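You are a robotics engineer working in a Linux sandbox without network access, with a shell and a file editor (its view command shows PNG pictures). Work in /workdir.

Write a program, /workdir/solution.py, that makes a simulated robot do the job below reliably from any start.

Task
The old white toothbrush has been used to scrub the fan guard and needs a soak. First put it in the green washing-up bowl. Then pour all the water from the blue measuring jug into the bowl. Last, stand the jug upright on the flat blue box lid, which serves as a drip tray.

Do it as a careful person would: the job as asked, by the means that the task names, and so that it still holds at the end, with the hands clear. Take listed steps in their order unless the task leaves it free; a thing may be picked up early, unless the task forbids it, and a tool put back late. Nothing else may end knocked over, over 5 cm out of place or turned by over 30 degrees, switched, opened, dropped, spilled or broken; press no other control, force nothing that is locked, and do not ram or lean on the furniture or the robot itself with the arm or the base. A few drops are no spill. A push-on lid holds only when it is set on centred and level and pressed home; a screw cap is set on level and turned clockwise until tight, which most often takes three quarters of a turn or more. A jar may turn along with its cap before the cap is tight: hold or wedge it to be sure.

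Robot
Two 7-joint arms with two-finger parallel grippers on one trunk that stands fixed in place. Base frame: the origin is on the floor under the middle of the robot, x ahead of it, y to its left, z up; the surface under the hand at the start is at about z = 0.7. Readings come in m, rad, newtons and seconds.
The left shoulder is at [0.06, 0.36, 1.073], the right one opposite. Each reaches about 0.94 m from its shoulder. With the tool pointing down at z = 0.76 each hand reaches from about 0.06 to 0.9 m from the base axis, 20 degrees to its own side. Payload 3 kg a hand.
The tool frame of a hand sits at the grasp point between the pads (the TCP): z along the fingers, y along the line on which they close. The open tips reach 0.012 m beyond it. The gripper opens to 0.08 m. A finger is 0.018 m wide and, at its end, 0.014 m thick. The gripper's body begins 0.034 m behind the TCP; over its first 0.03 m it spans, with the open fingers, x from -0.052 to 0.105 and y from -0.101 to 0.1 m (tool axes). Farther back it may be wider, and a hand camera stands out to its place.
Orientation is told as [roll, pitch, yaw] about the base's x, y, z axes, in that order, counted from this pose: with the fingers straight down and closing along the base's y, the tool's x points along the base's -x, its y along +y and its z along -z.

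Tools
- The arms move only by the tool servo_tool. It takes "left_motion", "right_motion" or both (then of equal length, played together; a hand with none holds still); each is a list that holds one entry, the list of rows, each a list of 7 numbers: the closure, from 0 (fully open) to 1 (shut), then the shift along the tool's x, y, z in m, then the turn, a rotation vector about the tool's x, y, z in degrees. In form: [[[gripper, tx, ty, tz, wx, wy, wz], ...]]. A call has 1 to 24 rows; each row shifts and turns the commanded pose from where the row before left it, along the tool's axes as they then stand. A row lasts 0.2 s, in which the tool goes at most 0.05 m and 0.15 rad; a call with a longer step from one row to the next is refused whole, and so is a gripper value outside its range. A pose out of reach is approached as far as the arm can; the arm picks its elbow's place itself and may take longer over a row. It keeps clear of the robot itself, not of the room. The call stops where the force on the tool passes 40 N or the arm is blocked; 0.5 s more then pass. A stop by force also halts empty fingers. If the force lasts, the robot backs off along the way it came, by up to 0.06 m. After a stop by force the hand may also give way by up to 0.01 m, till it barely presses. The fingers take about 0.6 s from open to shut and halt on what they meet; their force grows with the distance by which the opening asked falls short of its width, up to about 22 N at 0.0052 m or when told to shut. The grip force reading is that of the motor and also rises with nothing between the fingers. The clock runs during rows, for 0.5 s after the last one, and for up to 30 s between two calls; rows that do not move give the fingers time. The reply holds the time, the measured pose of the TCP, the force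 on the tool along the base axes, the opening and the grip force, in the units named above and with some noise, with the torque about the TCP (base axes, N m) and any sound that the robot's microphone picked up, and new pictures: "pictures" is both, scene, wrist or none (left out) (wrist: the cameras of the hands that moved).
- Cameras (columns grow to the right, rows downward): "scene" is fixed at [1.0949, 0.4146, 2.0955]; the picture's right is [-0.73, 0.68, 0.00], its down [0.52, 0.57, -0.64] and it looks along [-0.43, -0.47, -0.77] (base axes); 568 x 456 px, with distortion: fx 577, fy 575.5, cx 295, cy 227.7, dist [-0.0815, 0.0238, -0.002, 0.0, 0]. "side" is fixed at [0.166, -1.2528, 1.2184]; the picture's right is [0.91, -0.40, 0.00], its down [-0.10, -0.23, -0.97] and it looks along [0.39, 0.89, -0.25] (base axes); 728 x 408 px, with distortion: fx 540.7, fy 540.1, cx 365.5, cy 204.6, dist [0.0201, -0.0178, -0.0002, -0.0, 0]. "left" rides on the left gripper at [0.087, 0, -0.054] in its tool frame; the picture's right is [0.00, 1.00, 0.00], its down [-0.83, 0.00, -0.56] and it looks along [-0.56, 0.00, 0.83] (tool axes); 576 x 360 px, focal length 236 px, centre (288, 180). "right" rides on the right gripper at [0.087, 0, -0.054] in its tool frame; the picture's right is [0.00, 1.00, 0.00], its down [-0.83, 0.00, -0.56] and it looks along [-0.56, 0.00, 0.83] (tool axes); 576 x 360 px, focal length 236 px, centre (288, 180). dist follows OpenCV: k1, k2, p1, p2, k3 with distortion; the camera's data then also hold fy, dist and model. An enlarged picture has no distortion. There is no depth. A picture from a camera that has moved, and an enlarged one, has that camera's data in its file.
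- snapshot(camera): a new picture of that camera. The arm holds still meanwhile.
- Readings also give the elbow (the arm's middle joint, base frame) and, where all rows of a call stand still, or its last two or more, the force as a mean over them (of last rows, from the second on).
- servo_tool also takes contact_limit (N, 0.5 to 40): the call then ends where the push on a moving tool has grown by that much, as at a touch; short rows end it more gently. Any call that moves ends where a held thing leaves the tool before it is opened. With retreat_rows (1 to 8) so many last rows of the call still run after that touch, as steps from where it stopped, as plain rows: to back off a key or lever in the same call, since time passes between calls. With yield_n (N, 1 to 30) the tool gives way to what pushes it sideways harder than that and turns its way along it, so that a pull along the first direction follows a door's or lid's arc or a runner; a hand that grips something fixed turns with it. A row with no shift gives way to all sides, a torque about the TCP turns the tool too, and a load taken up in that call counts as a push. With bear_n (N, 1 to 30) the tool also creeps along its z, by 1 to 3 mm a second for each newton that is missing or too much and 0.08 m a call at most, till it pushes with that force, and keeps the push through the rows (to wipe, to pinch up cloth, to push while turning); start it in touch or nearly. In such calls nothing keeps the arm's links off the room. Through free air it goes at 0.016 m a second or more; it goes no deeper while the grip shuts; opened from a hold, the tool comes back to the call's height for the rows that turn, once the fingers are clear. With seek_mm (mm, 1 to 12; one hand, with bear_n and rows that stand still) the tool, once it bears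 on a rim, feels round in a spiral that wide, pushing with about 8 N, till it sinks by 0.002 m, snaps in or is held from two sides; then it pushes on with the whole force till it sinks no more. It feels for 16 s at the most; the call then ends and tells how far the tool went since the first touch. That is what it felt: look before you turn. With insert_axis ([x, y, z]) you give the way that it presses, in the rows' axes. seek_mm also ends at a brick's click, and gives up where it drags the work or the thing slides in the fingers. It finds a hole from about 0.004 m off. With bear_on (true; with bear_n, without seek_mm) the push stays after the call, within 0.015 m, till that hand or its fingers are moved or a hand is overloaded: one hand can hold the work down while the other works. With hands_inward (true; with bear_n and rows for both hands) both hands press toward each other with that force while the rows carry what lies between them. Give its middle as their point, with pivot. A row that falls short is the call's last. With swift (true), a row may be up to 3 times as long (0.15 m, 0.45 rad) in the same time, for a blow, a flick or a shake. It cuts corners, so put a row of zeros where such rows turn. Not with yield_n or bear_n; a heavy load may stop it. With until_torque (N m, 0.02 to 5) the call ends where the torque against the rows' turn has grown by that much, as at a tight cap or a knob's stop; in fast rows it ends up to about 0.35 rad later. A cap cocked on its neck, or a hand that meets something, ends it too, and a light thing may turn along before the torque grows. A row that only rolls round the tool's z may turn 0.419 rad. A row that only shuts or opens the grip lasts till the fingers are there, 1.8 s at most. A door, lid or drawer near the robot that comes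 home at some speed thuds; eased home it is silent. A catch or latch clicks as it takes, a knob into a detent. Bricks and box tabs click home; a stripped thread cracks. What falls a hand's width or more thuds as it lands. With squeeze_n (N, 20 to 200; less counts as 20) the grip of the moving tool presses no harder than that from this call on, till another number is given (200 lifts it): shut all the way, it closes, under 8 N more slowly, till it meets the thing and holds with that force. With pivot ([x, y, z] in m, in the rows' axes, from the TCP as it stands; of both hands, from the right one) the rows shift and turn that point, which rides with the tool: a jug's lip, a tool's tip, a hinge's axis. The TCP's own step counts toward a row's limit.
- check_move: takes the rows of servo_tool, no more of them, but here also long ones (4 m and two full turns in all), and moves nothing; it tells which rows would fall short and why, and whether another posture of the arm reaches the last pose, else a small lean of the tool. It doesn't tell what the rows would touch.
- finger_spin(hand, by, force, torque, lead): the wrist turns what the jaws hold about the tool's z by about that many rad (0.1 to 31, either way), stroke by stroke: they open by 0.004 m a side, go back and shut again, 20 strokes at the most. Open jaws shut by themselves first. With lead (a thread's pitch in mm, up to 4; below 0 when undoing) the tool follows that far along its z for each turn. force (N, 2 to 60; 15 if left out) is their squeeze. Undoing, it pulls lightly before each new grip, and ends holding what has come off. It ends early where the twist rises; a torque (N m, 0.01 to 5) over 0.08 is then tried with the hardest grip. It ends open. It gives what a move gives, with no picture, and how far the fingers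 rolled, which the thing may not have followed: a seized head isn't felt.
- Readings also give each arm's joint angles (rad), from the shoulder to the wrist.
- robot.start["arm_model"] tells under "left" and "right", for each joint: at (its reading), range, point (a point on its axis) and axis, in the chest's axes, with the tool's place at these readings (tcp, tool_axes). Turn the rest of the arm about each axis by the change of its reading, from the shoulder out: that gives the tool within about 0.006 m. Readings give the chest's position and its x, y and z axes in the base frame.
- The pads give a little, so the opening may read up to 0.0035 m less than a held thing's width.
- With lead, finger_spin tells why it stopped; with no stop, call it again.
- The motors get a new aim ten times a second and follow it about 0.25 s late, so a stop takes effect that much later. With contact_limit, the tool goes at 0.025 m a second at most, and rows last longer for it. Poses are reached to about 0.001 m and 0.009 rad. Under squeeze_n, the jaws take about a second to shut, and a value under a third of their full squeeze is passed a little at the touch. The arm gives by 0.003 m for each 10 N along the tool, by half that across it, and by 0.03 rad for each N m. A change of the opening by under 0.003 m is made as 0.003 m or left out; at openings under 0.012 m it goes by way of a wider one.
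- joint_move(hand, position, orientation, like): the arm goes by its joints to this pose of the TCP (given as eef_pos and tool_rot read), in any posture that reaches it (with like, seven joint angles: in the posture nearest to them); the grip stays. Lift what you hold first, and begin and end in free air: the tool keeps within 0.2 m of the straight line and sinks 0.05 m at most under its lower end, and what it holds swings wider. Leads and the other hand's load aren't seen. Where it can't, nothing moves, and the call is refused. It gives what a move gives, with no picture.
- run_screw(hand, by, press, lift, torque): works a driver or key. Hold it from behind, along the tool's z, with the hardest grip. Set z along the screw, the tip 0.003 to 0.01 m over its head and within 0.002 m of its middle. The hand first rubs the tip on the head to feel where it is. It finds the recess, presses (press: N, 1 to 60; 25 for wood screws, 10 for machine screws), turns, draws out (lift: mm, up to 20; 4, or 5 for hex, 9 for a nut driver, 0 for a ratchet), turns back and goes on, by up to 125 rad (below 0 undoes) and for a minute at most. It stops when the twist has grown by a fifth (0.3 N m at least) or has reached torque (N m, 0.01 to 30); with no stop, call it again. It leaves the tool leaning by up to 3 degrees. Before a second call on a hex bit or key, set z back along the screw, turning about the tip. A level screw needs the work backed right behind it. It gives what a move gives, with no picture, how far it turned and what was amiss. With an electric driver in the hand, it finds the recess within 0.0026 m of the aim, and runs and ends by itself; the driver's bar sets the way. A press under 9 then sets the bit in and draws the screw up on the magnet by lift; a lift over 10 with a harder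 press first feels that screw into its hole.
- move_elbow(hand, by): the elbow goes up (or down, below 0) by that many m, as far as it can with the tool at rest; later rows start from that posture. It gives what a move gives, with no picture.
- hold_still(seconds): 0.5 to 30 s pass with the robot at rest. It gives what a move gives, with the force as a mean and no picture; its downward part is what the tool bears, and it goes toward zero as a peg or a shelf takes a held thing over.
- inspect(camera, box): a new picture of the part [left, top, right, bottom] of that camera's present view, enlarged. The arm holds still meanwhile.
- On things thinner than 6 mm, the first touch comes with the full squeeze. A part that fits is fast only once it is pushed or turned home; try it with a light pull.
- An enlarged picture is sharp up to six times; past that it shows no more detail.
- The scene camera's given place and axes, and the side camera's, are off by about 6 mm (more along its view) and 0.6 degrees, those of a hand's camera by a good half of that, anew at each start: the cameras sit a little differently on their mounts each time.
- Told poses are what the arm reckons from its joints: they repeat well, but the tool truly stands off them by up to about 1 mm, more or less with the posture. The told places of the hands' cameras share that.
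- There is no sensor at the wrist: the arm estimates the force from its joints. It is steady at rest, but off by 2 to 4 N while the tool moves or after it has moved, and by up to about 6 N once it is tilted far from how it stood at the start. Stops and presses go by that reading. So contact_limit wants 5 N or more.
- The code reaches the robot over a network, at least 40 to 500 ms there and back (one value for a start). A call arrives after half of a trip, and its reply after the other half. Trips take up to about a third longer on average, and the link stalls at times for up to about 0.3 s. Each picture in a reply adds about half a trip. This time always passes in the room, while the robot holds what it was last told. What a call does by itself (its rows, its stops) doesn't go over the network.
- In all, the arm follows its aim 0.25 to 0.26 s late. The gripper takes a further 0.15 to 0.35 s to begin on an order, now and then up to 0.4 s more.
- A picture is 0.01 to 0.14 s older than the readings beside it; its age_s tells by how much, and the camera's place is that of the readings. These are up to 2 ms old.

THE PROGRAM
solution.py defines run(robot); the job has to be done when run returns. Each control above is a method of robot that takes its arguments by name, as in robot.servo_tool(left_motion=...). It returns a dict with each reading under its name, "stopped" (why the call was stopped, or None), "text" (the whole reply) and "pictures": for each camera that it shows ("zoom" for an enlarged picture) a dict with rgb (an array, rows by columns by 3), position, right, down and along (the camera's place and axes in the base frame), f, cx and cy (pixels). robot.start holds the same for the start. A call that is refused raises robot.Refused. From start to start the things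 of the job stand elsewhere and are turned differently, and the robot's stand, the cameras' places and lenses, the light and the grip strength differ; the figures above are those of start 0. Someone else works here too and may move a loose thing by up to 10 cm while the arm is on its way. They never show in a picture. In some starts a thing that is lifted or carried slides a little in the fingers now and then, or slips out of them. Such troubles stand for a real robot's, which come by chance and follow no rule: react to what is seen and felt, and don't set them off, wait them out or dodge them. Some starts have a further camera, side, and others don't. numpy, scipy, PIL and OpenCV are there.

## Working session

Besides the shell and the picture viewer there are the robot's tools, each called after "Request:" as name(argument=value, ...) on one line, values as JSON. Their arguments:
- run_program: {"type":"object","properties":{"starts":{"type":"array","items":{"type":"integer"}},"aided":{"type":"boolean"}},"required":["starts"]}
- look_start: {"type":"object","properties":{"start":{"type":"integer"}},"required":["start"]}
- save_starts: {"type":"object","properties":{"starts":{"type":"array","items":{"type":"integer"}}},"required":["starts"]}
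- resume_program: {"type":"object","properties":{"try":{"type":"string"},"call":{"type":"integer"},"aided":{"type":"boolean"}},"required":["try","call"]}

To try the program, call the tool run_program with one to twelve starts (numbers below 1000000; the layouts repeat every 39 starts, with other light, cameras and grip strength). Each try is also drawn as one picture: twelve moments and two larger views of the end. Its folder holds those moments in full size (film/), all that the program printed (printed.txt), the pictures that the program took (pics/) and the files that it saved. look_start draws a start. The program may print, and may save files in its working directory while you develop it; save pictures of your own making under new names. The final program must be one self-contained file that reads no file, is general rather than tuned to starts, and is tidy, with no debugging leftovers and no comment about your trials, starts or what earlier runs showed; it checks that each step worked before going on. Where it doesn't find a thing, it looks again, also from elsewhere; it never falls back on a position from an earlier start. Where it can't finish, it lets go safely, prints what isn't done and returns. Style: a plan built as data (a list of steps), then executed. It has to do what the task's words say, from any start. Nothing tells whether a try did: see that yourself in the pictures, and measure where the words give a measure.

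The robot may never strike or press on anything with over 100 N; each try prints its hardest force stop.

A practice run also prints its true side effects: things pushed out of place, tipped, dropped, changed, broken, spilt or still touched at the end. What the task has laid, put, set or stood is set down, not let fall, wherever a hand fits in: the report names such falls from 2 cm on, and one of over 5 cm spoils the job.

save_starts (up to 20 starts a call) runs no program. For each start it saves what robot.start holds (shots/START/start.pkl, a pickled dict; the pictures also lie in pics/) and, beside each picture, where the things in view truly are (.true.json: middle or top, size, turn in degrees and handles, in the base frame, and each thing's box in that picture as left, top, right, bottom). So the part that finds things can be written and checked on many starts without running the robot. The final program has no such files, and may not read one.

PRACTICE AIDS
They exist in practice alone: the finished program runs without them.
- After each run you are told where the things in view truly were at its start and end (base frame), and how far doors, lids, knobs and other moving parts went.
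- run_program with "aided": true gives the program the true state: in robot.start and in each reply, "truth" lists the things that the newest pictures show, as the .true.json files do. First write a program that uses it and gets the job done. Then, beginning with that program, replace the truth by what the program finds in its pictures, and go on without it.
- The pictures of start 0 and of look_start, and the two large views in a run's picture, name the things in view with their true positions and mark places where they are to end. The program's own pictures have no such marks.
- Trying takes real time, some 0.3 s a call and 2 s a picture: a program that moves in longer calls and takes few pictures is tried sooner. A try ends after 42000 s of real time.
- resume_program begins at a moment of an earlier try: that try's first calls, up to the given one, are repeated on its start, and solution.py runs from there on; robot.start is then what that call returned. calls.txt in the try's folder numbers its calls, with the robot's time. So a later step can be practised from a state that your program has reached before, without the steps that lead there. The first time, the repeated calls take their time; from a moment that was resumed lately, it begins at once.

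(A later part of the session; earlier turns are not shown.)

```bash
cd /workdir; cat src/c_vision.py; cat src/d_arm.py
```

```text
# ---------------------------------------------------------------- the things

BENCH_Z = 0.70
LAP_TABLE_Z = BENCH_Z + 0.25
LID_HEIGHT = 0.02
BOWL_HEIGHT = 0.15
JUG_HEIGHT, JUG_RADIUS, JUG_FOOT_RADIUS = 0.145, 0.059, 0.05
JUG_LIP = np.array([-0.072, 0.0, JUG_HEIGHT])       # the jug's x points to its handle
BRUSH_RADIUS = 0.0055                               # the brush's x points to its tail


@dataclass
class Edge:
    """Points on the border of a coloured patch, with the way out of it at each."""
    colour: str
    points: np.ndarray
    normals: np.ndarray
    depth: float = 1.0                              # how far the patch goes on inward

    def moved(self, pose):
        return Edge(self.colour, apply(pose, self.points), self.normals @ pose[:3, :3].T, self.depth)


@dataclass
class Outline:
    """The edges of a thing. Its fit begins with a tolerance of `coarse` and ends at `fine`."""
    edges: list
    anchor: tuple                                   # a point of it that has the first edge's colour
    radius: float
    coarse: float
    fine: float
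    needed: float                                   # the least match that counts as seen


def loop_edge(colour, points):
    tangents = np.roll(points, -1, 0) - np.roll(points, 1, 0)
    return Edge(colour, points, np.cross(tangents / np.linalg.norm(tangents, axis=1, keepdims=True), Z))


def bar_edge(colour, spine, half_width):
    normals = np.repeat([Y, -Y], len(spine), 0)
    return Edge(colour, np.vstack([spine, spine]) + half_width * normals, normals, half_width / 2)


def jug_rim():
    points = circle(JUG_RADIUS, JUG_HEIGHT, 48)
    off_lip = np.abs(np.arctan2(points[:, 1], -points[:, 0]))
    points[:, :2] /= np.cos(np.maximum(np.arccos(JUG_RADIUS / -JUG_LIP[0]) - off_lip, 0))[:, None]
    return points


def brush_outline(roll):
    """The brush on its back (roll 0) or on either side (90, -90)."""
    def bar(colour, start, end, half_width):
        spine = np.linspace([start[0], 0, start[1]], [end[0], 0, end[1]], 4)
        return bar_edge(colour, apply(turn(X, roll), spine), half_width)

    def ends(colour, x, z):
        return Edge(colour, apply(turn(X, roll), [[x[0], 0, z], [x[1], 0, z]]), np.array([2 * X, -2 * X]))

    edges = [bar("white", (0.04, 0), (0.075, 0), 0.0055), bar("dark", (-0.07, 0.018), (-0.086, 0.018), 0.0055)]
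    if roll:
        edges += [bar("white", (0.025, -0.001), (-0.01, -0.001), 0.004), bar("white", (-0.04, 0.011), (-0.085, 0.011), 0.002),
                  ends("dark", (-0.065, -0.092), 0.018)]
    else:
        edges += [bar("orange", (0.018, 0.003), (-0.003, 0.003), 0.005), bar("white", (-0.038, 0.011), (-0.058, 0.011), 0.003),
                  ends("orange", (0.028, -0.02), 0.005)]
    return Outline(edges, (0.055, 0, 0), 0.07, 0.005, 0.003, 0.5)


JUG_HANDLE = bar_edge("pale blue", np.linspace([0.068, 0, 0.133], [0.09, 0, 0.131], 6), 0.011)
JUG = Outline([loop_edge("pale blue", jug_rim()), JUG_HANDLE], (0, 0, JUG_HEIGHT), 0.06, 0.015, 0.002, 0.5)
JUG_ON_LID = Outline([loop_edge("pale blue", circle(0.048, 0.003))], (0, 0, 0), 0.06, 0.012, 0.004, 0.5)
BOWL = Outline([loop_edge("green", rounded_box(0.36, 0.32, 0.085, BOWL_HEIGHT - 0.004))], (0, 0, BOWL_HEIGHT), 0.16, 0.04, 0.005, 0.5)
LID = Outline([loop_edge("blue", rounded_box(0.40, 0.29, 0.045, 0.012))], (0, 0, 0.012), 0.16, 0.04, 0.006, 0.5)
BRUSHES = [brush_outline(roll) for roll in (0, 90, -90)]


# ---------------------------------------------------------------- seeing

def ramp(values, low, high):
    return np.clip((values - low) / (high - low), 0, 1)


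def log_colours(picture):
    return np.log(cv2.GaussianBlur(picture["rgb"].astype(np.float32), (0, 0), 0.7) + 6)


def colour_cast(picture):
    """The tint of the grey and beige surfaces that fill most of a view of the bench."""
    logs = log_colours(picture).reshape(-1, 3)
    level = logs.mean(1)
    tints = (logs - level[:, None])[level > np.median(level) - 0.5]
    cast = np.median(tints, 0)
    for _ in range(3):
        cast = np.median(tints[np.abs(tints - cast).max(1) < 0.08], 0)
    return cast


class View:
    """A hand camera's picture as maps of how much each pixel has of each colour."""

    def __init__(self, picture, cast, hidden=()):
        self.position = np.array(picture["position"], float)
        self.lens = np.array([[picture["f"], 0, picture["cx"]], [0, picture["f"], picture["cy"]], [0, 0, 1]]) \
            @ np.array([picture["right"], picture["down"], picture["along"]], float)
        logs = log_colours(picture) - cast
        red, green, blue = logs.transpose(2, 0, 1)
        saturation = logs.max(2) - logs.min(2)
        level = logs.mean(2)
        maps = {"green": ramp(green - red, 0.28, 0.45) * ramp(blue - green, 0.15, 0.05),
                "blue": ramp(blue - green, 0.22, 0.34) * ramp(blue - red, 0.25, 0.4),
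                "pink": ramp(red - green, 0.4, 0.7) * ramp(blue - green, 0.15, 0.3),
                "orange": ramp(red - green, 0.15, 0.35) * ramp(green - blue, 0.25, 0.6),
                "white": logs.min(2) / 0.5 - ramp(saturation, 0.25, 0.6),
                "blueness": (blue - red) / 0.12}
        maps["dark"] = -logs.max(2) / 0.5 - maps["green"]
        solid = cv2.dilate(np.maximum(maps["green"], maps["blue"]), np.ones((3, 3)))
        maps["pale blue"] = ramp(blue - red, 0.02, 0.26) * ramp(blue - green, -0.03, 0.05) * (1 - solid)
        self.blind = np.zeros(level.shape, np.uint8)
        for points in hidden:
            cv2.fillConvexPoly(self.blind, cv2.convexHull(self.pixels(points).astype(np.int32)), 1)
        self.maps = {name: np.where(self.blind, np.nan, values).astype(np.float32) for name, values in maps.items()}

    def pixels(self, points):
        image = (points - self.position) @ self.lens.T
        return (image[..., :2] / np.maximum(image[..., 2:], 1e-4)).astype(np.float32)

    def sample(self, colour, points):
        return cv2.remap(self.maps[colour], self.pixels(points), None, cv2.INTER_LINEAR, borderValue=np.nan)

    def spots(self, colour, z):
        """Where the pixels that stand out in this colour lie on the level z."""
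        values = self.maps[colour]
        if colour == "white":
            values = values - cv2.blur(np.nan_to_num(values, nan=np.nanmean(values)), (41, 41))
        rows, columns = np.nonzero(values > 0.5)
        rays = np.c_[columns, rows, np.ones(len(rows))] @ np.linalg.inv(self.lens).T
        rays = rays[rays[:, 2] < -0.3]
        return self.position + rays * ((z - self.position[2]) / rays[:, 2:])

    def match(self, outline, frame, places, tolerance):
        """For each place (x, y, yaw in the frame): the outline's contrast, and the share of it in view."""
        angles = np.radians(places[:, 2:])
        scores, shares = [], []
        for edge in outline.edges:
            points = np.vstack([edge.points - min(tolerance, edge.depth) * edge.normals, edge.points + tolerance * edge.normals])
            x, y, z = points.T
            points = np.stack([places[:, :1] + np.cos(angles) * x - np.sin(angles) * y,
                               places[:, 1:2] + np.sin(angles) * x + np.cos(angles) * y, z + 0 * angles], -1)
            inside, outside = np.split(self.sample(edge.colour, apply(frame, points)), 2, 1)
            contrast = np.clip(inside - outside, 0, 1)
            scores.append(np.nansum(contrast, 1) / len(edge.points))
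            shares.append(np.isfinite(contrast).mean(1))
        return np.exp(np.log(np.add(scores, 0.03)).mean(0)) - 0.03, np.mean(shares, 0)

    def fit(self, outline, frame, seeds):
        """Climbs from the best seeds to the pose where the outline matches best."""
        chance = np.random.default_rng(0)
        scores = np.concatenate([self.match(outline, frame, part, outline.coarse)[0]
                                 for part in np.array_split(seeds, len(seeds) // 10000 + 1)])
        places = seeds[np.argsort(-scores)[:48]]
        for tolerance in np.r_[np.geomspace(outline.coarse, outline.fine, 10), [outline.fine] * 4]:
            steps = chance.standard_t(2, (len(places), 20, 3)) * 0.35 * tolerance * [1, 1, np.degrees(1 / outline.radius)]
            steps[:, 0] = 0
            tried = places[:, None] + steps
            scores = self.match(outline, frame, tried.reshape(-1, 3), tolerance)[0].reshape(len(places), -1)
            places = tried[np.arange(len(places)), scores.argmax(1)]
        x, y, yaw = best = places[scores.max(1).argmax()]
        score, share = self.match(outline, frame, best[None], 1.5 * outline.fine)
        return Sighting(frame @ placed(x, y, 0, yaw), float(score[0] / (max(share[0], 0.4) if outline.radius > 0.1 else 1)), outline)

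    def find(self, outline, z, near=None, within=0.15):
        """The best sighting of a thing that stands on the level z, near a pose if one is given."""
        chance = np.random.default_rng(0)
        spots = self.spots(outline.edges[0].colour, z + outline.anchor[2])
        spots = spots[(np.abs(spots[:, :2] - [0.6, -0.2]) < [0.45, 0.7]).all(1)]
        if near is not None:
            spots = spots[np.linalg.norm(spots[:, :2] - near[:2, 3], axis=1) < within + outline.radius]
        if len(spots) < 30:
            return Sighting(np.eye(4), 0.0, outline)
        count = int(300 / outline.coarse)
        yaws = chance.uniform(-np.pi, np.pi, count)
        seeds = np.c_[chance.choice(spots, count)[:, :2] - outline.anchor[0] * np.c_[np.cos(yaws), np.sin(yaws)], np.degrees(yaws)]
        return self.fit(outline, shift(z=z), seeds)


@dataclass
class Sighting:
    pose: np.ndarray
    match: float
    outline: Outline


# ---------------------------------------------------------------- motion

MAX_ROWS = 24
FULL_OPENING = 0.08


class Trouble(Exception):
    """A step did not go as planned."""


class Arm:
    """One arm, moved along paths of tool poses."""

    def __init__(self, robot, side):
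        self.robot, self.side = robot, side
        self.reply = robot.start
        self.aim = self.pose
        self.closure = 0.0

    def read(self, name):
        return self.reply[f"{self.side}_{name}"]

    @property
    def pose(self):
        pose = shift(*self.read("eef_pos"))
        pose[:3, :3] = Rotation.from_euler("xyz", self.read("tool_rot")).as_matrix()
        return pose @ FINGERS_DOWN

    def rows(self, poses):
        rows, last = [], self.aim
        for pose in poses:
            move, spin = difference(last, pose)
            rows.append([self.closure, *map(float, last[:3, :3].T @ move), *map(float, np.degrees(spin))])
            last = pose
        return {f"{self.side}_motion": [rows]}

    def reaches(self, poses):
        reply = self.robot.check_move(**self.rows(poses))
        return f"{self.side} hand would fall short" not in reply

    def play(self, poses, **options):
        """Runs one call; returns why it ended early, or None."""
        self.reply = self.robot.servo_tool(**self.rows(poses), **options)
        move, spin = difference(self.pose, poses[-1])
        stop = self.reply["stopped"]
        if not stop and (np.linalg.norm(move) > 0.012 or np.linalg.norm(spin) > 0.08):
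            stop = "the arm fell short of its aim"
        self.aim = self.pose if stop else poses[-1]
        return stop

    def follow(self, path, step=0.04, spin=7.0, **options):
        """Goes through the poses, easing in and out of each call; returns why it stopped, or None."""
        path = [self.aim, *path]
        gaps = [difference(a, b) for a, b in zip(path, path[1:])]
        marks = np.cumsum([0] + [max(np.linalg.norm(move) / step, np.degrees(np.linalg.norm(angle)) / spin, 1e-6)
                                 for move, angle in gaps])
        calls = int(np.ceil(marks[-1] / (MAX_ROWS - 3)))
        count = int(np.ceil(marks[-1] / calls)) + 3
        pace = np.minimum(np.minimum(np.arange(1, count + 1), np.arange(count, 0, -1)), 4)
        for call in range(calls):
            places = np.interp((call + np.cumsum(pace) / pace.sum()) * marks[-1] / calls, marks, range(len(path)))
            legs = np.minimum(places.astype(int), len(gaps) - 1)
            stop = self.play([between(path[leg], path[leg + 1], place - leg)
                              for leg, place in zip(legs, places)], **options)
            if stop:
                return stop
        return None

    def go(self, *path, **options):
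        stop = self.follow(path, **options)
        if stop:
            raise Trouble(stop)

    def open_to(self, width):
        self.closure = 1.0 - width / FULL_OPENING
        return self.play([self.aim] * 3)

    def wait(self, seconds):
        self.reply = self.robot.hold_still(seconds=seconds)
```

```bash
cd /workdir; cat dev/e10.py; cat dev/spy.py; cat dev/data.py; cat dev/vt.py; cat dev/last.sh
```

```text
def run(robot):
    robot=Spy(robot); T=robot.T
    L=Arm(robot,'left'); A=Arm(robot,'right')
    def look(tag,*cams):
        robot.tag=tag
        for cam in cams or ('right',): robot.snapshot(camera=cam)
    def yawof(p): return wrap(heading(-p[:3,0]),45)
    def swing(target,yaw):
        y0=yawof(A.aim); return [target] if abs(yaw-y0)<120 else [hand_down(*((A.aim[:3,3]+target[:3,3])/2),(y0+yaw)/2),target]
    L.go(placed(0.35,0.6,1.25,-80)@turn(Y,-22)@FINGERS_DOWN)
    A.go(hand_down(0.42,-0.32,1.22)); look('overview','right','left','scene')
    A.go(hand_down(0.66,-0.45,1.2)); look('tbsearch')
    tb0=T['old toothbrush']['centre']
    for attempt in range(4):
        for h in (0.10,0.04):
            t=T['old toothbrush']; c=np.array(t['centre']); yaw=wrap(t['yaw']+180,90,180)
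            g=c+direction(t['yaw'])*0.028; g[2]=t['foot_top_z'][0]+0.012
            lean=np.clip((np.hypot(g[0]-0.06,g[1]+0.36)-0.755)*160,0,20)
            G=shift(*g)@turn(Y,-lean)@hand_down(0,0,0,yaw)
            A.closure=0.58
            A.go(shift(-h*0.25 if lean else 0,0,h)@G); look('tb%d'%(h*1000))
        t=T['old toothbrush']
        if np.linalg.norm(np.array(t['centre'])-c)>0.008: A.go(shift(0,0,0.05)@A.aim); continue
        A.go(shift(0,0,0.012)@G,step=0.02)
        A.follow([shift(0,0,-0.008)@G],step=0.004,contact_limit=6); A.go(shift(0,0,0.0015)@A.aim)
        A.open_to(0); robot.tag='tblift'; o=A.read('opening')
        s=A.follow([shift(-0.002*lean,0,0.09)@A.aim],step=0.008); A.wait(0.5); look('tbheld')
        print('tb grip',o,A.read('opening'),A.read('grip_force'))
        if not s and A.read('opening')>0.004 and A.read('grip_force')>5: break
        A.open_to(0.034); A.go(hand_down(0.66,-0.45,1.2,yaw)); A.go(hand_down(0.66,-0.45,1.2)); look('tbsearch','right','scene')
    robot.tag='tbcarry'
    def over(z):
        w=T['washing up bowl']; return hand_down(*w['centre'][:2],z,wrap(w['yaw'],55,180))@shift(0.010,0,0)
    for z in (1.12,0.93):
        A.go(over(z),step=0.03); look('bowl%d'%(z*100))
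    P=over(0.93); A.go(P)
    robot.tag='tbdown'
    A.go(shift(0,0,-0.18)@P,step=0.02); A.follow([shift(0,0,-0.23)@P],step=0.005,contact_limit=6); z=A.pose[2,3]
    A.open_to(0.034); A.go(P,step=0.03); look('inbowl'); print('floor',z,T['old toothbrush']['centre'],T['old toothbrush']['tilt'])
    A.go(*swing(hand_down(0.42,-0.32,1.15),0)); look('jugsearch')
    az=70
    def choose(J,jy):
        best=[]
        for phi in (-30,30,-45,45):
            for s in (90,-90):
                b=phi*0.45; H=turn(Z,phi)@hand_down(0.0565,0,0.120,s); yp=wrap(az+180+b+s,70); yg=wrap(jy+phi+s,45)
                G=J@H; pts=apply(G,[[0.105,0.03,0],[0.105,-0.03,0],[0.03,0.1,0],[0.03,-0.1,0],[-0.03,0.1,0],[-0.03,-0.1,0]])
                gap=(tb0[0]-0.035-0.087*(pts[:,1]-tb0[1])-pts[:,0]).min()
                if -50<yp<160 and -100<yg<190: best.append((abs(phi)+1000*max(0,0.03-gap)+1000*max(0,0.29-np.hypot(G[0,3]-0.06,G[1,3]+0.36))+abs(yg-45)*0.02,phi,s,yg,yp,gap))
        return min(best)
    for attempt in range(4):
        A.closure=0.5
        for h in (0.20,0.06):
            t=T['measuring jug']; J=placed(*t['centre'][:2],0.7,t['yaw'])@shift(-0.0135,0,0)
            if h==0.20: _,phi,s,yg,yp,gap=choose(J,t['yaw'])
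            H=turn(Z,phi)@hand_down(0.0565,0,0.120,s); G=J@H
            A.go(*swing(shift(0,0,h)@G,yg),step=0.03); look('jug%d'%(h*1000))
        if np.linalg.norm(np.array(T['measuring jug']['centre'])-t['centre'])>0.006: A.go(shift(0,0,0.14)@A.aim); continue
        robot.tag='jugdown'; A.go(G,step=0.015); A.open_to(0); robot.tag='juglift'; o=A.read('opening')
        st=A.follow([shift(0,0,0.19)@G],step=0.008); A.wait(0.5); look('jugheld')
        print('jug grasp',phi,s,round(yg),round(yp),'gap %.3f'%gap,o,A.read('opening'),A.read('grip_force'),A.read('ft_force')[2])
        if not st and A.read('opening')>0.0015 and A.read('grip_force')>5: break
        A.open_to(0.04); A.go(shift(0,0,0.2)@G)
    H=turn(Z,phi)@shift(0.0565,0,0.120)@turn(Y,3.7)@shift(-0.0565,0,-0.120)@turn(Z,-phi)@H
    HP=turn(Z,-0.55*phi)@H
    LIP=np.array([-0.07,0,0.145])
    def inhand(tag):
        t=T['measuring jug']; Jh=A.pose@np.linalg.inv(H)
        print(tag,'tilt',t['tilt'],round(np.degrees(np.arccos(min(1,Jh[2,2])))),'dc',((apply(np.linalg.inv(Jh),t['centre'])-[0.0135,0,0.0725])*1000).round(),A.read('opening'),A.read('ft_force')[2])
    def pp(th):
        wc=T['washing up bowl']['centre']
        Rj=turn(Z,az+180)@turn(Y,-th); low=min(apply(Rj,np.array([-0.052,0,0])-LIP)[2],0)
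        return shift(*(np.r_[wc[:2],0.885-low]+direction(az)*np.interp(th,[0,45],[0.07,0.0])))@Rj@shift(*-LIP)@HP
    robot.tag='jugcarry'
    A.go(shift(min(0,0.5-J[0,3]),0,0)@A.aim,step=0.02)
    A.go(*swing(pp(0),yp),step=0.018,spin=5); look('overbowl'); inhand('over')
    A.go(pp(0),step=0.018); robot.tag='pour'
    ps=[pp(a) for a in range(0,111,5)]
    A.go(*ps,spin=2.5); A.wait(2); look('tipped'); inhand('poured'); A.go(*ps[::-1],spin=6); look('poured'); inhand('back')
    robot.tag='tolid'
    y0=yawof(A.aim); jy=np.clip(y0,-20,100)-phi-s
    for z in (0.19,0.04):
        l=T['box lid']['centre']
        A.go(placed(l[0],l[1],0.72+z,jy)@H,step=0.03); look('lid%d'%(z*100),'right','left')
    l=T['box lid']['centre']; robot.tag='setdown'
    A.go(placed(l[0],l[1],0.745,jy)@H,step=0.02); inhand('lid'); A.follow([placed(l[0],l[1],0.71,jy)@H],step=0.004,contact_limit=7)
    print('down %.4f'%(A.pose@np.linalg.inv(H))[2,3],T['measuring jug']['tilt'])
    A.open_to(0.04); A.go(shift(0,0,0.2)@A.aim,step=0.025); look('done','right','left')
import pickle
class Spy:
    """wraps the robot: logs truth changes, keeps pictures"""
    def __init__(s,robot):
        s._r=robot; s.start=robot.start; s.Refused=robot.Refused; s.T={}; s.n=0; s.tag=''; s.last=robot.start; s.note(robot.start,'start')
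    def note(s,r,name):
        if 'time' in r: s.last=r
        for t in r.get('truth',[]):
            if t['name'] not in ('old toothbrush','measuring jug','washing up bowl','box lid'): continue
            o=s.T.get(t['name']); s.T[t['name']]=t
            if o and not (s.tag in ('pour','tipped','poured') and t['name']=='old toothbrush') and (np.linalg.norm(np.subtract(o['centre'],t['centre']))>0.008 or abs(wrap(o['yaw']-t['yaw']))>6) and not (s.last['right_grip_force']>5 and np.linalg.norm(np.subtract(t['centre'],s.last['right_eef_pos']))<0.13):
                print('  MOVED',s.tag,name,s.last['time'],t['name'],o['centre'],o['yaw'],'->',t['centre'],t['yaw'],t['tilt'],'hand',s.last['right_eef_pos'])
        if r.get('stopped') and 'as much as was asked' not in r['stopped']: print('  STOP',s.tag,s.last['time'],r['stopped'][:100],s.last['right_eef_pos'])
        for cam,pic in r.get('pictures',{}).items():
            if name!='start':
                pickle.dump(dict(pic=pic,T=dict(s.T),r={k:v for k,v in s.last.items() if k not in('pictures','arm_model')}),open(f'k{s.n:02d}_{s.tag}_{cam}.pkl','wb')); s.n+=1
    def __getattr__(s,name):
        f=getattr(s._r,name)
        def g(**kw):
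            r=f(**kw); s.note(r,name); return r
        return g
import glob,pickle,os,re
def items(tags=None,cams=('right',),runs='01[134]_*'):
    for d in sorted(glob.glob('/workdir/runs/'+runs)):
        for f in sorted(glob.glob(d+'/k*.pkl')):
            _,tag,cam=os.path.basename(f)[:-4].split('_')
            if (tags is None or re.fullmatch(tags,tag)) and cam in cams:
                x=pickle.load(open(f,'rb')); x.update(tag=tag,cam=cam,run=os.path.basename(d),name=os.path.basename(d)+'/'+os.path.basename(f)[:-4]); yield x
import sys,time,warnings; sys.path.insert(0,'/workdir/dev')
from data import *
exec(''.join(open('/workdir/src/'+f).read() for f in ('a_head.py','b_geom.py','c_vision.py')))
casts={}
def toolpose(r):
    p=shift(*r['right_eef_pos']); p[:3,:3]=Rotation.from_euler('xyz',r['right_tool_rot']).as_matrix(); return p@FINGERS_DOWN
def fingers(r):
    w=r['right_opening']/2; P=toolpose(r)
    return [apply(P,[[x,s*(w+y),z] for x in (-0.012,0.012) for y,z in ((-0.002,0.014),(0.017,0.014),(0.03,-0.034),(0.008,-0.034),(-0.002,-0.014))]) for s in (1,-1)]
def view(x):
    if x['run'] not in casts: casts[x['run']]=colour_cast(next(items('overview|jugsearch',runs=x['run']))['pic'])
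    return View(x['pic'],casts[x['run']],fingers(x['r']))
def true(x,name):
    t=x['T'][name]; P=placed(*t['centre'][:2],t['foot_top_z'][0],t['yaw'])
    return P@shift(-0.0135) if 'jug' in name else P
def err(s,P,period=360):
    d=np.linalg.inv(P)@s.pose; return d[0,3]*1000,d[1,3]*1000,wrap(heading(d[:3,0]),0,period)
def draw(x,v,s):
    im=x['pic']['rgb'][:,:,::-1].copy()
    for e in s.outline.edges:
        for u in v.pixels(apply(s.pose,e.points)):
            if np.abs(u).max()<2000: cv2.circle(im,(int(u[0]),int(u[1])),1,(0,255,255),-1)
    cv2.putText(im,'%.2f'%s.match,(5,40),0,0.6,(0,255,255),2); f='/tmp/'+x['name'].replace('/','_')[4:]+'.png'; cv2.imwrite(f,im); return f
if __name__=='__main__':
    what,tags=sys.argv[1:3]; runs=sys.argv[3] if len(sys.argv)>3 else '01[34]_*'
    O,name,per={'bowl':(BOWL,'washing up bowl',180),'lid':(LID,'box lid',180),'jug':(JUG,'measuring jug',360),'jugl':(JUG_ON_LID,'measuring jug',360)}[what]
    res={}; bad=[]
    for x in items(tags,runs=runs):
        v=view(x); P=true(x,name); t=time.time(); s=v.find(O,0.72 if what=='jugl' else 0.7,near=None if x['tag'] in('overview','jugsearch') else P); e=err(s,P,per)
        res.setdefault(x['tag'],[]).append((*e,s.match,time.time()-t))
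        if np.hypot(*e[:2])>(8 if 'jug' in what else 15) or (abs(e[2])>7 and what!='jugl'): print(x['name'],np.round(e,1),round(s.match,2)); bad.append(draw(x,v,s))
    for k,r in res.items():
        r=np.array(r); print(k,len(r),'med',np.median(r[:,:3],0).round(1),'rms',np.sqrt((r[:,:3]**2).mean(0)).round(1),'max',np.abs(r[:,:3]).max(0).round(1),'match',np.sort(r[:,3]).round(2)[[0,1,2,len(r)//2,-1]],'t %.2f'%r[:,4].mean())
    from mont import montage
    if bad: montage(bad[:12],'/workdir/dev/m1.png',3)
#!/bin/bash
# print the logs of the last batch
N=$(ls -d /workdir/runs/* | sed 's/.*runs\///; s/_.*//' | sort -n | tail -1)
for D in /workdir/runs/${1:-$N}_*; do echo "--- $(basename $D)"; grep -E "${2:-.}" $D/printed.txt | cut -c1-${3:-190}; done
```

View /workdir/start0/pics/000_scene.png

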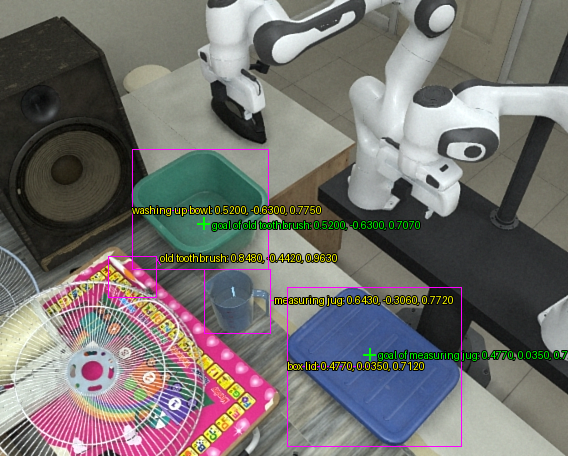

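```bash
cd /workdir; cat dev/km.py dev/mont.py dev/vb.py dev/vh.py dev/lay.py; ls runs/014_start8; ls shots | wc -l
```

```text
import sys,glob,pickle,cv2,os
sys.path.insert(0,'/workdir/dev')
from mont import montage
d=sys.argv[1]; cols=int(sys.argv[2]); w=int(sys.argv[3]); sel=[int(a) for a in sys.argv[4:]]
out=[]
for k,f in enumerate(sorted(glob.glob(d+'/k*.pkl'))):
    if sel and k not in sel: continue
    im=pickle.load(open(f,'rb'))['pic']['rgb'][:,:,::-1]
    o='/tmp/'+os.path.basename(f)[:-4]+'.png'; cv2.imwrite(o,cv2.resize(im,(w,im.shape[0]*w//im.shape[1]),interpolation=cv2.INTER_AREA)); out.append(o)
montage(out,'/workdir/dev/m1.png',cols)
import sys,cv2,numpy as np
def montage(files,out,cols=3,w=None,labels=None):
    ims=[cv2.imread(f) for f in files]
    H=max(i.shape[0] for i in ims);W=max(i.shape[1] for i in ims)
    rows=(len(ims)+cols-1)//cols
    M=np.zeros((rows*H,cols*W,3),np.uint8)
    for k,i in enumerate(ims):
        r,c=divmod(k,cols); M[r*H:r*H+i.shape[0],c*W:c*W+i.shape[1]]=i
        cv2.putText(M,labels[k] if labels else files[k][-28:],(c*W+3,r*H+14),0,0.5,(0,255,255),1)
    if w: M=cv2.resize(M,(w,int(M.shape[0]*w/M.shape[1])),interpolation=cv2.INTER_AREA)
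    cv2.imwrite(out,M)
if __name__=='__main__':
    montage(sys.argv[3:],sys.argv[1],int(sys.argv[2]))
from vt import *
from mont import montage
bad=[];res={}
def bp(x):
    t=x['T']['old toothbrush']; return placed(*t['centre'][:2],t['foot_top_z'][0]+0.0055,t['yaw']),t
for x in items(sys.argv[1],runs=sys.argv[2] if len(sys.argv)>2 else '01[134]_*'):
    try: v=view(x)
    except StopIteration: continue
    P,t=bp(x); t0=time.time()
    zs=(0.704,) if x['tag'] in('inbowl','jugsearch') else (0.95,0.70)
    S=[(v.find(O,z+BRUSH_RADIUS),z,k) for z in zs for k,O in enumerate(BRUSHES)]
    S.sort(key=lambda s:-s[0].match); s,z,k=S[0]; e=err(s,P)
    far=max([q[0].match for q in S if np.linalg.norm(q[0].pose[:3,3]-P[:3,3])>0.03]+[0])
    res.setdefault(x['tag'],[]).append((*e,s.match,far,time.time()-t0))
    if abs(e[0])>10 or abs(e[1])>6 or abs(e[2])>4 or far>s.match-0.15: print(x['name'],np.round(e,1),z,k,t['tilt'],round(s.match,2),round(far,2)); bad.append(draw(x,v,s))
for k,r in res.items():
    r=np.array(r); print(k,len(r),'med',np.median(r[:,:3],0).round(1),'rms',np.sqrt((r[:,:3]**2).mean(0)).round(1),'max',np.abs(r[:,:3]).max(0).round(1),'match',np.sort(r[:,3]).round(2)[[0,1,len(r)//2,-1]],'far',np.sort(r[:,4]).round(2)[-3:],'t %.2f'%r[:,5].mean())
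if bad: montage(bad[:12],'/workdir/dev/m1.png',3)
from vt import *
from mont import montage
rim=jug_rim()
E1=Edge("blueness",circle(JUG_RADIUS,JUG_HEIGHT,96),np.tile(Z,(96,1)))
bar=np.array([[0.066,0,0.134],[0.075,0,0.134],[0.084,0,0.132],[0.092,0,0.126],[0.096,0,0.115],[0.096,0,0.10],[0.096,0,0.08],[0.096,0,0.06]])
E2=bar_edge("pale blue",bar,0.011)
mode=sys.argv[1]
bad=[];res=[]
for x in items('jugheld|overbowl|tipped|poured|lid19|lid18|lid4',runs='01[134]_*'):
    if x['r']['right_opening']<0.001 or x['r']['right_opening']>0.01: continue
    m=re.findall(r'jug grasp (\S+) (\S+)',open('/workdir/runs/'+x['run']+'/printed.txt').read())
    if not m or (x['run'][:3]=='011' and x['run']!='011_start1'): continue
    phi,s=map(float,m[-1]); h=0.122 if x['run'][:3]=='011' else 0.120
    H=turn(Z,phi)@shift(0.0565,0,h)@turn(Y,3.7)@hand_down(0,0,0,s)
    v=view(x); T=toolpose(x['r']); frame=T@turn(X,90); J0=np.linalg.inv(H@turn(X,90))
    e1=E1.moved(J0); near=apply(np.linalg.inv(H),E1.points)[:,0]>-0.02; e1=Edge(e1.colour,e1.points[near],e1.normals[near])
    O=Outline({'r':[e1],'h':[E2.moved(J0)],'b':[e1,E2.moved(J0)]}[mode],(0,0,0),0.05,0.004,0.0012,0.5)
    seeds=np.random.default_rng(0).uniform([-0.006,-0.005,-30],[0.006,0.025,30],(3000,3))
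    sg=v.fit(O,frame,seeds); J=sg.pose@J0; d=np.linalg.inv(frame)@sg.pose
    t=x['T']['measuring jug']; ec=(apply(np.linalg.inv(J),t['centre'])-[0.0135,0,0.0725])*1000
    print(x['name'][4:].ljust(30),phi,s,'dx %5.1f dz %5.1f rot %5.1f'%(d[0,3]*1000,d[1,3]*1000,heading(d[:3,0])),'m %.2f'%sg.match,'err',ec.round(),'tilt',t['tilt'],round(np.degrees(np.arccos(J[2,2]))))
    if np.linalg.norm(ec)>8: bad.append(draw(x,v,sg))
print(len(bad))
if bad: montage(bad[:12],'/workdir/dev/m2.png',3)
LAY=[([0.643, -0.306, 0.772], 131.0, [0.52, -0.63, 0.775], [0.477, 0.035, 0.712], [0.848, -0.442, 0.963], -90.0, 92.0), ([0.445, -0.227, 0.772], 172.0, [0.55, -0.55, 0.775], [0.429, 0.123, 0.712], [0.798, -0.391, 0.963], 5.0, 101.0), ([0.535, -0.363, 0.772], 4.0, [0.42, -0.63, 0.775], [0.455, -0.044, 0.712], [0.748, -0.441, 0.963], -90.0, -96.0), ([0.575, -0.316, 0.772], -94.0, [0.408, -0.597, 0.775], [0.348, 0.168, 0.712], [0.748, -0.441, 0.963], 5.0, -90.0), ([0.546, -0.24, 0.772], -21.0, [0.42, -0.58, 0.775], [0.344, 0.086, 0.712], [0.748, -0.392, 0.963], -90.0, -94.0), ([0.453, -0.296, 0.772], -160.0, [0.42, -0.58, 0.775], [0.393, 0.088, 0.712], [0.748, -0.392, 0.963], -90.0, -64.0), ([0.604, -0.241, 0.772], -164.0, [0.405, -0.557, 0.775], [0.429, 0.105, 0.712], [0.748, -0.391, 0.963], 176.0, -92.0), ([0.404, -0.395, 0.772], -12.0, [0.52, -0.68, 0.775], [0.473, 0.074, 0.712], [0.848, -0.491, 0.963], -90.0, 79.0), ([0.438, -0.217, 0.772], 57.0, [0.462, -0.53, 0.775], [0.439, 0.178, 0.712], [0.798, -0.392, 0.963], 87.0, 115.0), ([0.624, -0.353, 0.772], -175.0, [0.52, -0.68, 0.775], [0.481, -0.03, 0.712], [0.848, -0.492, 0.963], -90.0, 95.0), ([0.528, -0.314, 0.772], 98.0, [0.42, -0.63, 0.775], [0.437, 0.042, 0.712], [0.748, -0.441, 0.963], -90.0, 103.0), ([0.602, -0.313, 0.772], 92.0, [0.42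, -0.63, 0.775], [0.386, 0.232, 0.712], [0.748, -0.442, 0.963], -90.0, 83.0), ([0.475, -0.317, 0.772], 36.0, [0.52, -0.63, 0.775], [0.548, 0.075, 0.712], [0.848, -0.441, 0.963], -90.0, 81.0), ([0.667, -0.223, 0.772], -45.0, [0.561, -0.555, 0.775], [0.563, 0.209, 0.712], [0.848, -0.392, 0.963], -175.0, -87.0), ([0.435, -0.357, 0.772], -100.0, [0.47, -0.68, 0.775], [0.471, 0.003, 0.712], [0.798, -0.491, 0.963], -90.0, 94.0), ([0.455, -0.383, 0.772], -164.0, [0.47, -0.68, 0.775], [0.423, -0.041, 0.712], [0.798, -0.491, 0.963], -90.0, -179.0), ([0.53, -0.409, 0.772], 167.0, [0.52, -0.68, 0.775], [0.484, -0.025, 0.712], [0.848, -0.491, 0.963], -90.0, 119.0), ([0.586, -0.355, 0.772], 10.0, [0.47, -0.63, 0.775], [0.422, 0.013, 0.712], [0.798, -0.441, 0.963], -90.0, -86.0), ([0.411, -0.217, 0.772], 14.0, [0.414, -0.53, 0.775], [0.468, 0.176, 0.712], [0.798, -0.391, 0.963], 87.0, 69.0), ([0.413, -0.223, 0.772], 20.0, [0.494, -0.65, 0.775], [0.437, 0.099, 0.712], [0.798, -0.492, 0.963], -178.0, 94.0), ([0.609, -0.327, 0.772], 1.0, [0.521, -0.644, 0.775], [0.415, 0.018, 0.712], [0.798, -0.492, 0.963], 171.0, -78.0), ([0.348, -0.327, 0.772], 161.0, [0.47, -0.63, 0.775], [0.425, 0.052, 0.712], [0.798, -0.442, 0.963], -90.0, 173.0), ([0.721, -0.326, 0.772], -146.0, [0.478, -0.628, 0.775], [0.484, 0.08, 0.712], [0.848, -0.492, 0.963], -172.0, 168.0), ([0.581, -0.279, 0.772], -100.0, [0.52, -0.63, 0.775], [0.486, 0.09, 0.712], [0.848, -0.441, 0.963], -90.0, -119.0), ([0.644, -0.175, 0.772], -124.0, [0.52, -0.58, 0.775], [0.462, 0.18, 0.712], [0.848, -0.391, 0.963], -90.0, -82.0), ([0.57, -0.199, 0.772], 128.0, [0.511, -0.535, 0.775], [0.447, 0.165, 0.712], [0.798, -0.441, 0.963], -11.0, -90.0), ([0.417, -0.243, 0.772], -173.0, [0.596, -0.595, 0.775], [0.519, 0.064, 0.712], [0.848, -0.442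, 0.963], -2.0, 85.0), ([0.519, -0.319, 0.772], -152.0, [0.42, -0.63, 0.775], [0.419, 0.058, 0.712], [0.748, -0.441, 0.963], -90.0, 74.0), ([0.639, -0.318, 0.772], -142.0, [0.426, -0.602, 0.775], [0.472, 0.179, 0.712], [0.798, -0.441, 0.963], -179.0, -82.0), ([0.527, -0.379, 0.772], -75.0, [0.42, -0.68, 0.775], [0.345, 0.089, 0.712], [0.748, -0.491, 0.963], -90.0, 99.0), ([0.374, -0.326, 0.772], -102.0, [0.47, -0.63, 0.775], [0.392, 0.148, 0.712], [0.798, -0.441, 0.963], -90.0, 91.0), ([0.657, -0.278, 0.772], -55.0, [0.52, -0.68, 0.775], [0.512, 0.085, 0.712], [0.848, -0.491, 0.963], -90.0, 76.0), ([0.394, -0.314, 0.772], 159.0, [0.47, -0.63, 0.775], [0.423, 0.207, 0.712], [0.798, -0.441, 0.963], -90.0, -8.0), ([0.404, -0.338, 0.772], -78.0, [0.47, -0.63, 0.775], [0.464, 0.111, 0.712], [0.798, -0.441, 0.963], -90.0, -102.0), ([0.593, -0.318, 0.772], -63.0, [0.42, -0.63, 0.775], [0.422, 0.047, 0.712], [0.748, -0.442, 0.963], -90.0, 102.0), ([0.645, -0.363, 0.772], -104.0, [0.479, -0.649, 0.775], [0.463, 0.146, 0.712], [0.798, -0.491, 0.963], -179.0, 71.0), ([0.6, -0.33, 0.772], -97.0, [0.47, -0.63, 0.775], [0.436, 0.158, 0.712], [0.798, -0.442, 0.963], -90.0, -104.0), ([0.54, -0.332, 0.772], 110.0, [0.47, -0.63, 0.775], [0.437, 0.001, 0.712], [0.798, -0.441, 0.963], -90.0, -165.0), ([0.592, -0.297, 0.772], -13.0, [0.52, -0.63, 0.775], [0.439, 0.075, 0.712], [0.848, -0.442, 0.963], -90.0, 92.0)]
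calls.txt
film
film.png
k00_overview_right.pkl
k01_overview_left.pkl
k02_overview_scene.pkl
k03_tbsearch_right.pkl
k04_tb100_right.pkl
k05_tb40_right.pkl
k06_tbheld_right.pkl
k07_tbsearch_right.pkl
k08_tbsearch_scene.pkl
k09_tb100_right.pkl
pics
printed.txt
solution.py
40
```

```bash
cd /workdir; python dev/km.py runs/014_start8 3 576 0 3 4 5 7 8; cat runs/014_start8/printed.txt | cut -c1-250; cat runs/014_start8/calls.txt | tail -20 | cut -c1-200
```

```text
  STOP tblift 27.2 stopped in row 12 (right hand): the held thing left the tool; the commanded pose is now the measured [0.8001, -0.419, 1.0352]
  MOVED tblift hold_still 28.4 old toothbrush [0.769, -0.407, 0.952] -74.0 -> [0.662, -0.545, 0.706] -83.0 90 hand [0.8001, -0.419, 1.0353]
tb grip 0.0115 0.0 24.4
  STOP tb100 43.3 stopped in row 4 (right hand): the force on the tool passed its limit at 64 N (the readings are from [0.6718, -0.5741, 0.8125]
Traceback (most recent call last):
  File "solution.py", line 202, in run
    A.go(shift(-h*0.25 if lean else 0,0,h)@G); look('tb%d'%(h*1000))
    ~~~~^^^^^^^^^^^^^^^^^^^^^^^^^^^^^^^^^^^^^
  File "solution.py", line 151, in go
    raise Trouble(stop)
<run_path>.Trouble: stopped in row 4 (right hand): the force on the tool passed its limit at 64 N (the readings are from after the stop); the commanded pose is now the measured one
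7 10.5 s snapshot
8 14.7 s servo_tool
9 14.9 s snapshot
10 16.7 s servo_tool
11 16.9 s snapshot
12 18.7 s servo_tool
13 21.0 s servo_tool
14 22.5 s servo_tool
15 24.4 s servo_tool
16 27.2 s servo_tool
17 28.4 s hold_still
18 28.6 s snapshot
19 30.4 s servo_tool
20 32.9 s servo_tool
21 37.0 s servo_tool
22 37.2 s snapshot
23 37.5 s snapshot
24 41.7 s servo_tool
25 41.9 s snapshot
26 43.3 s servo_tool
```

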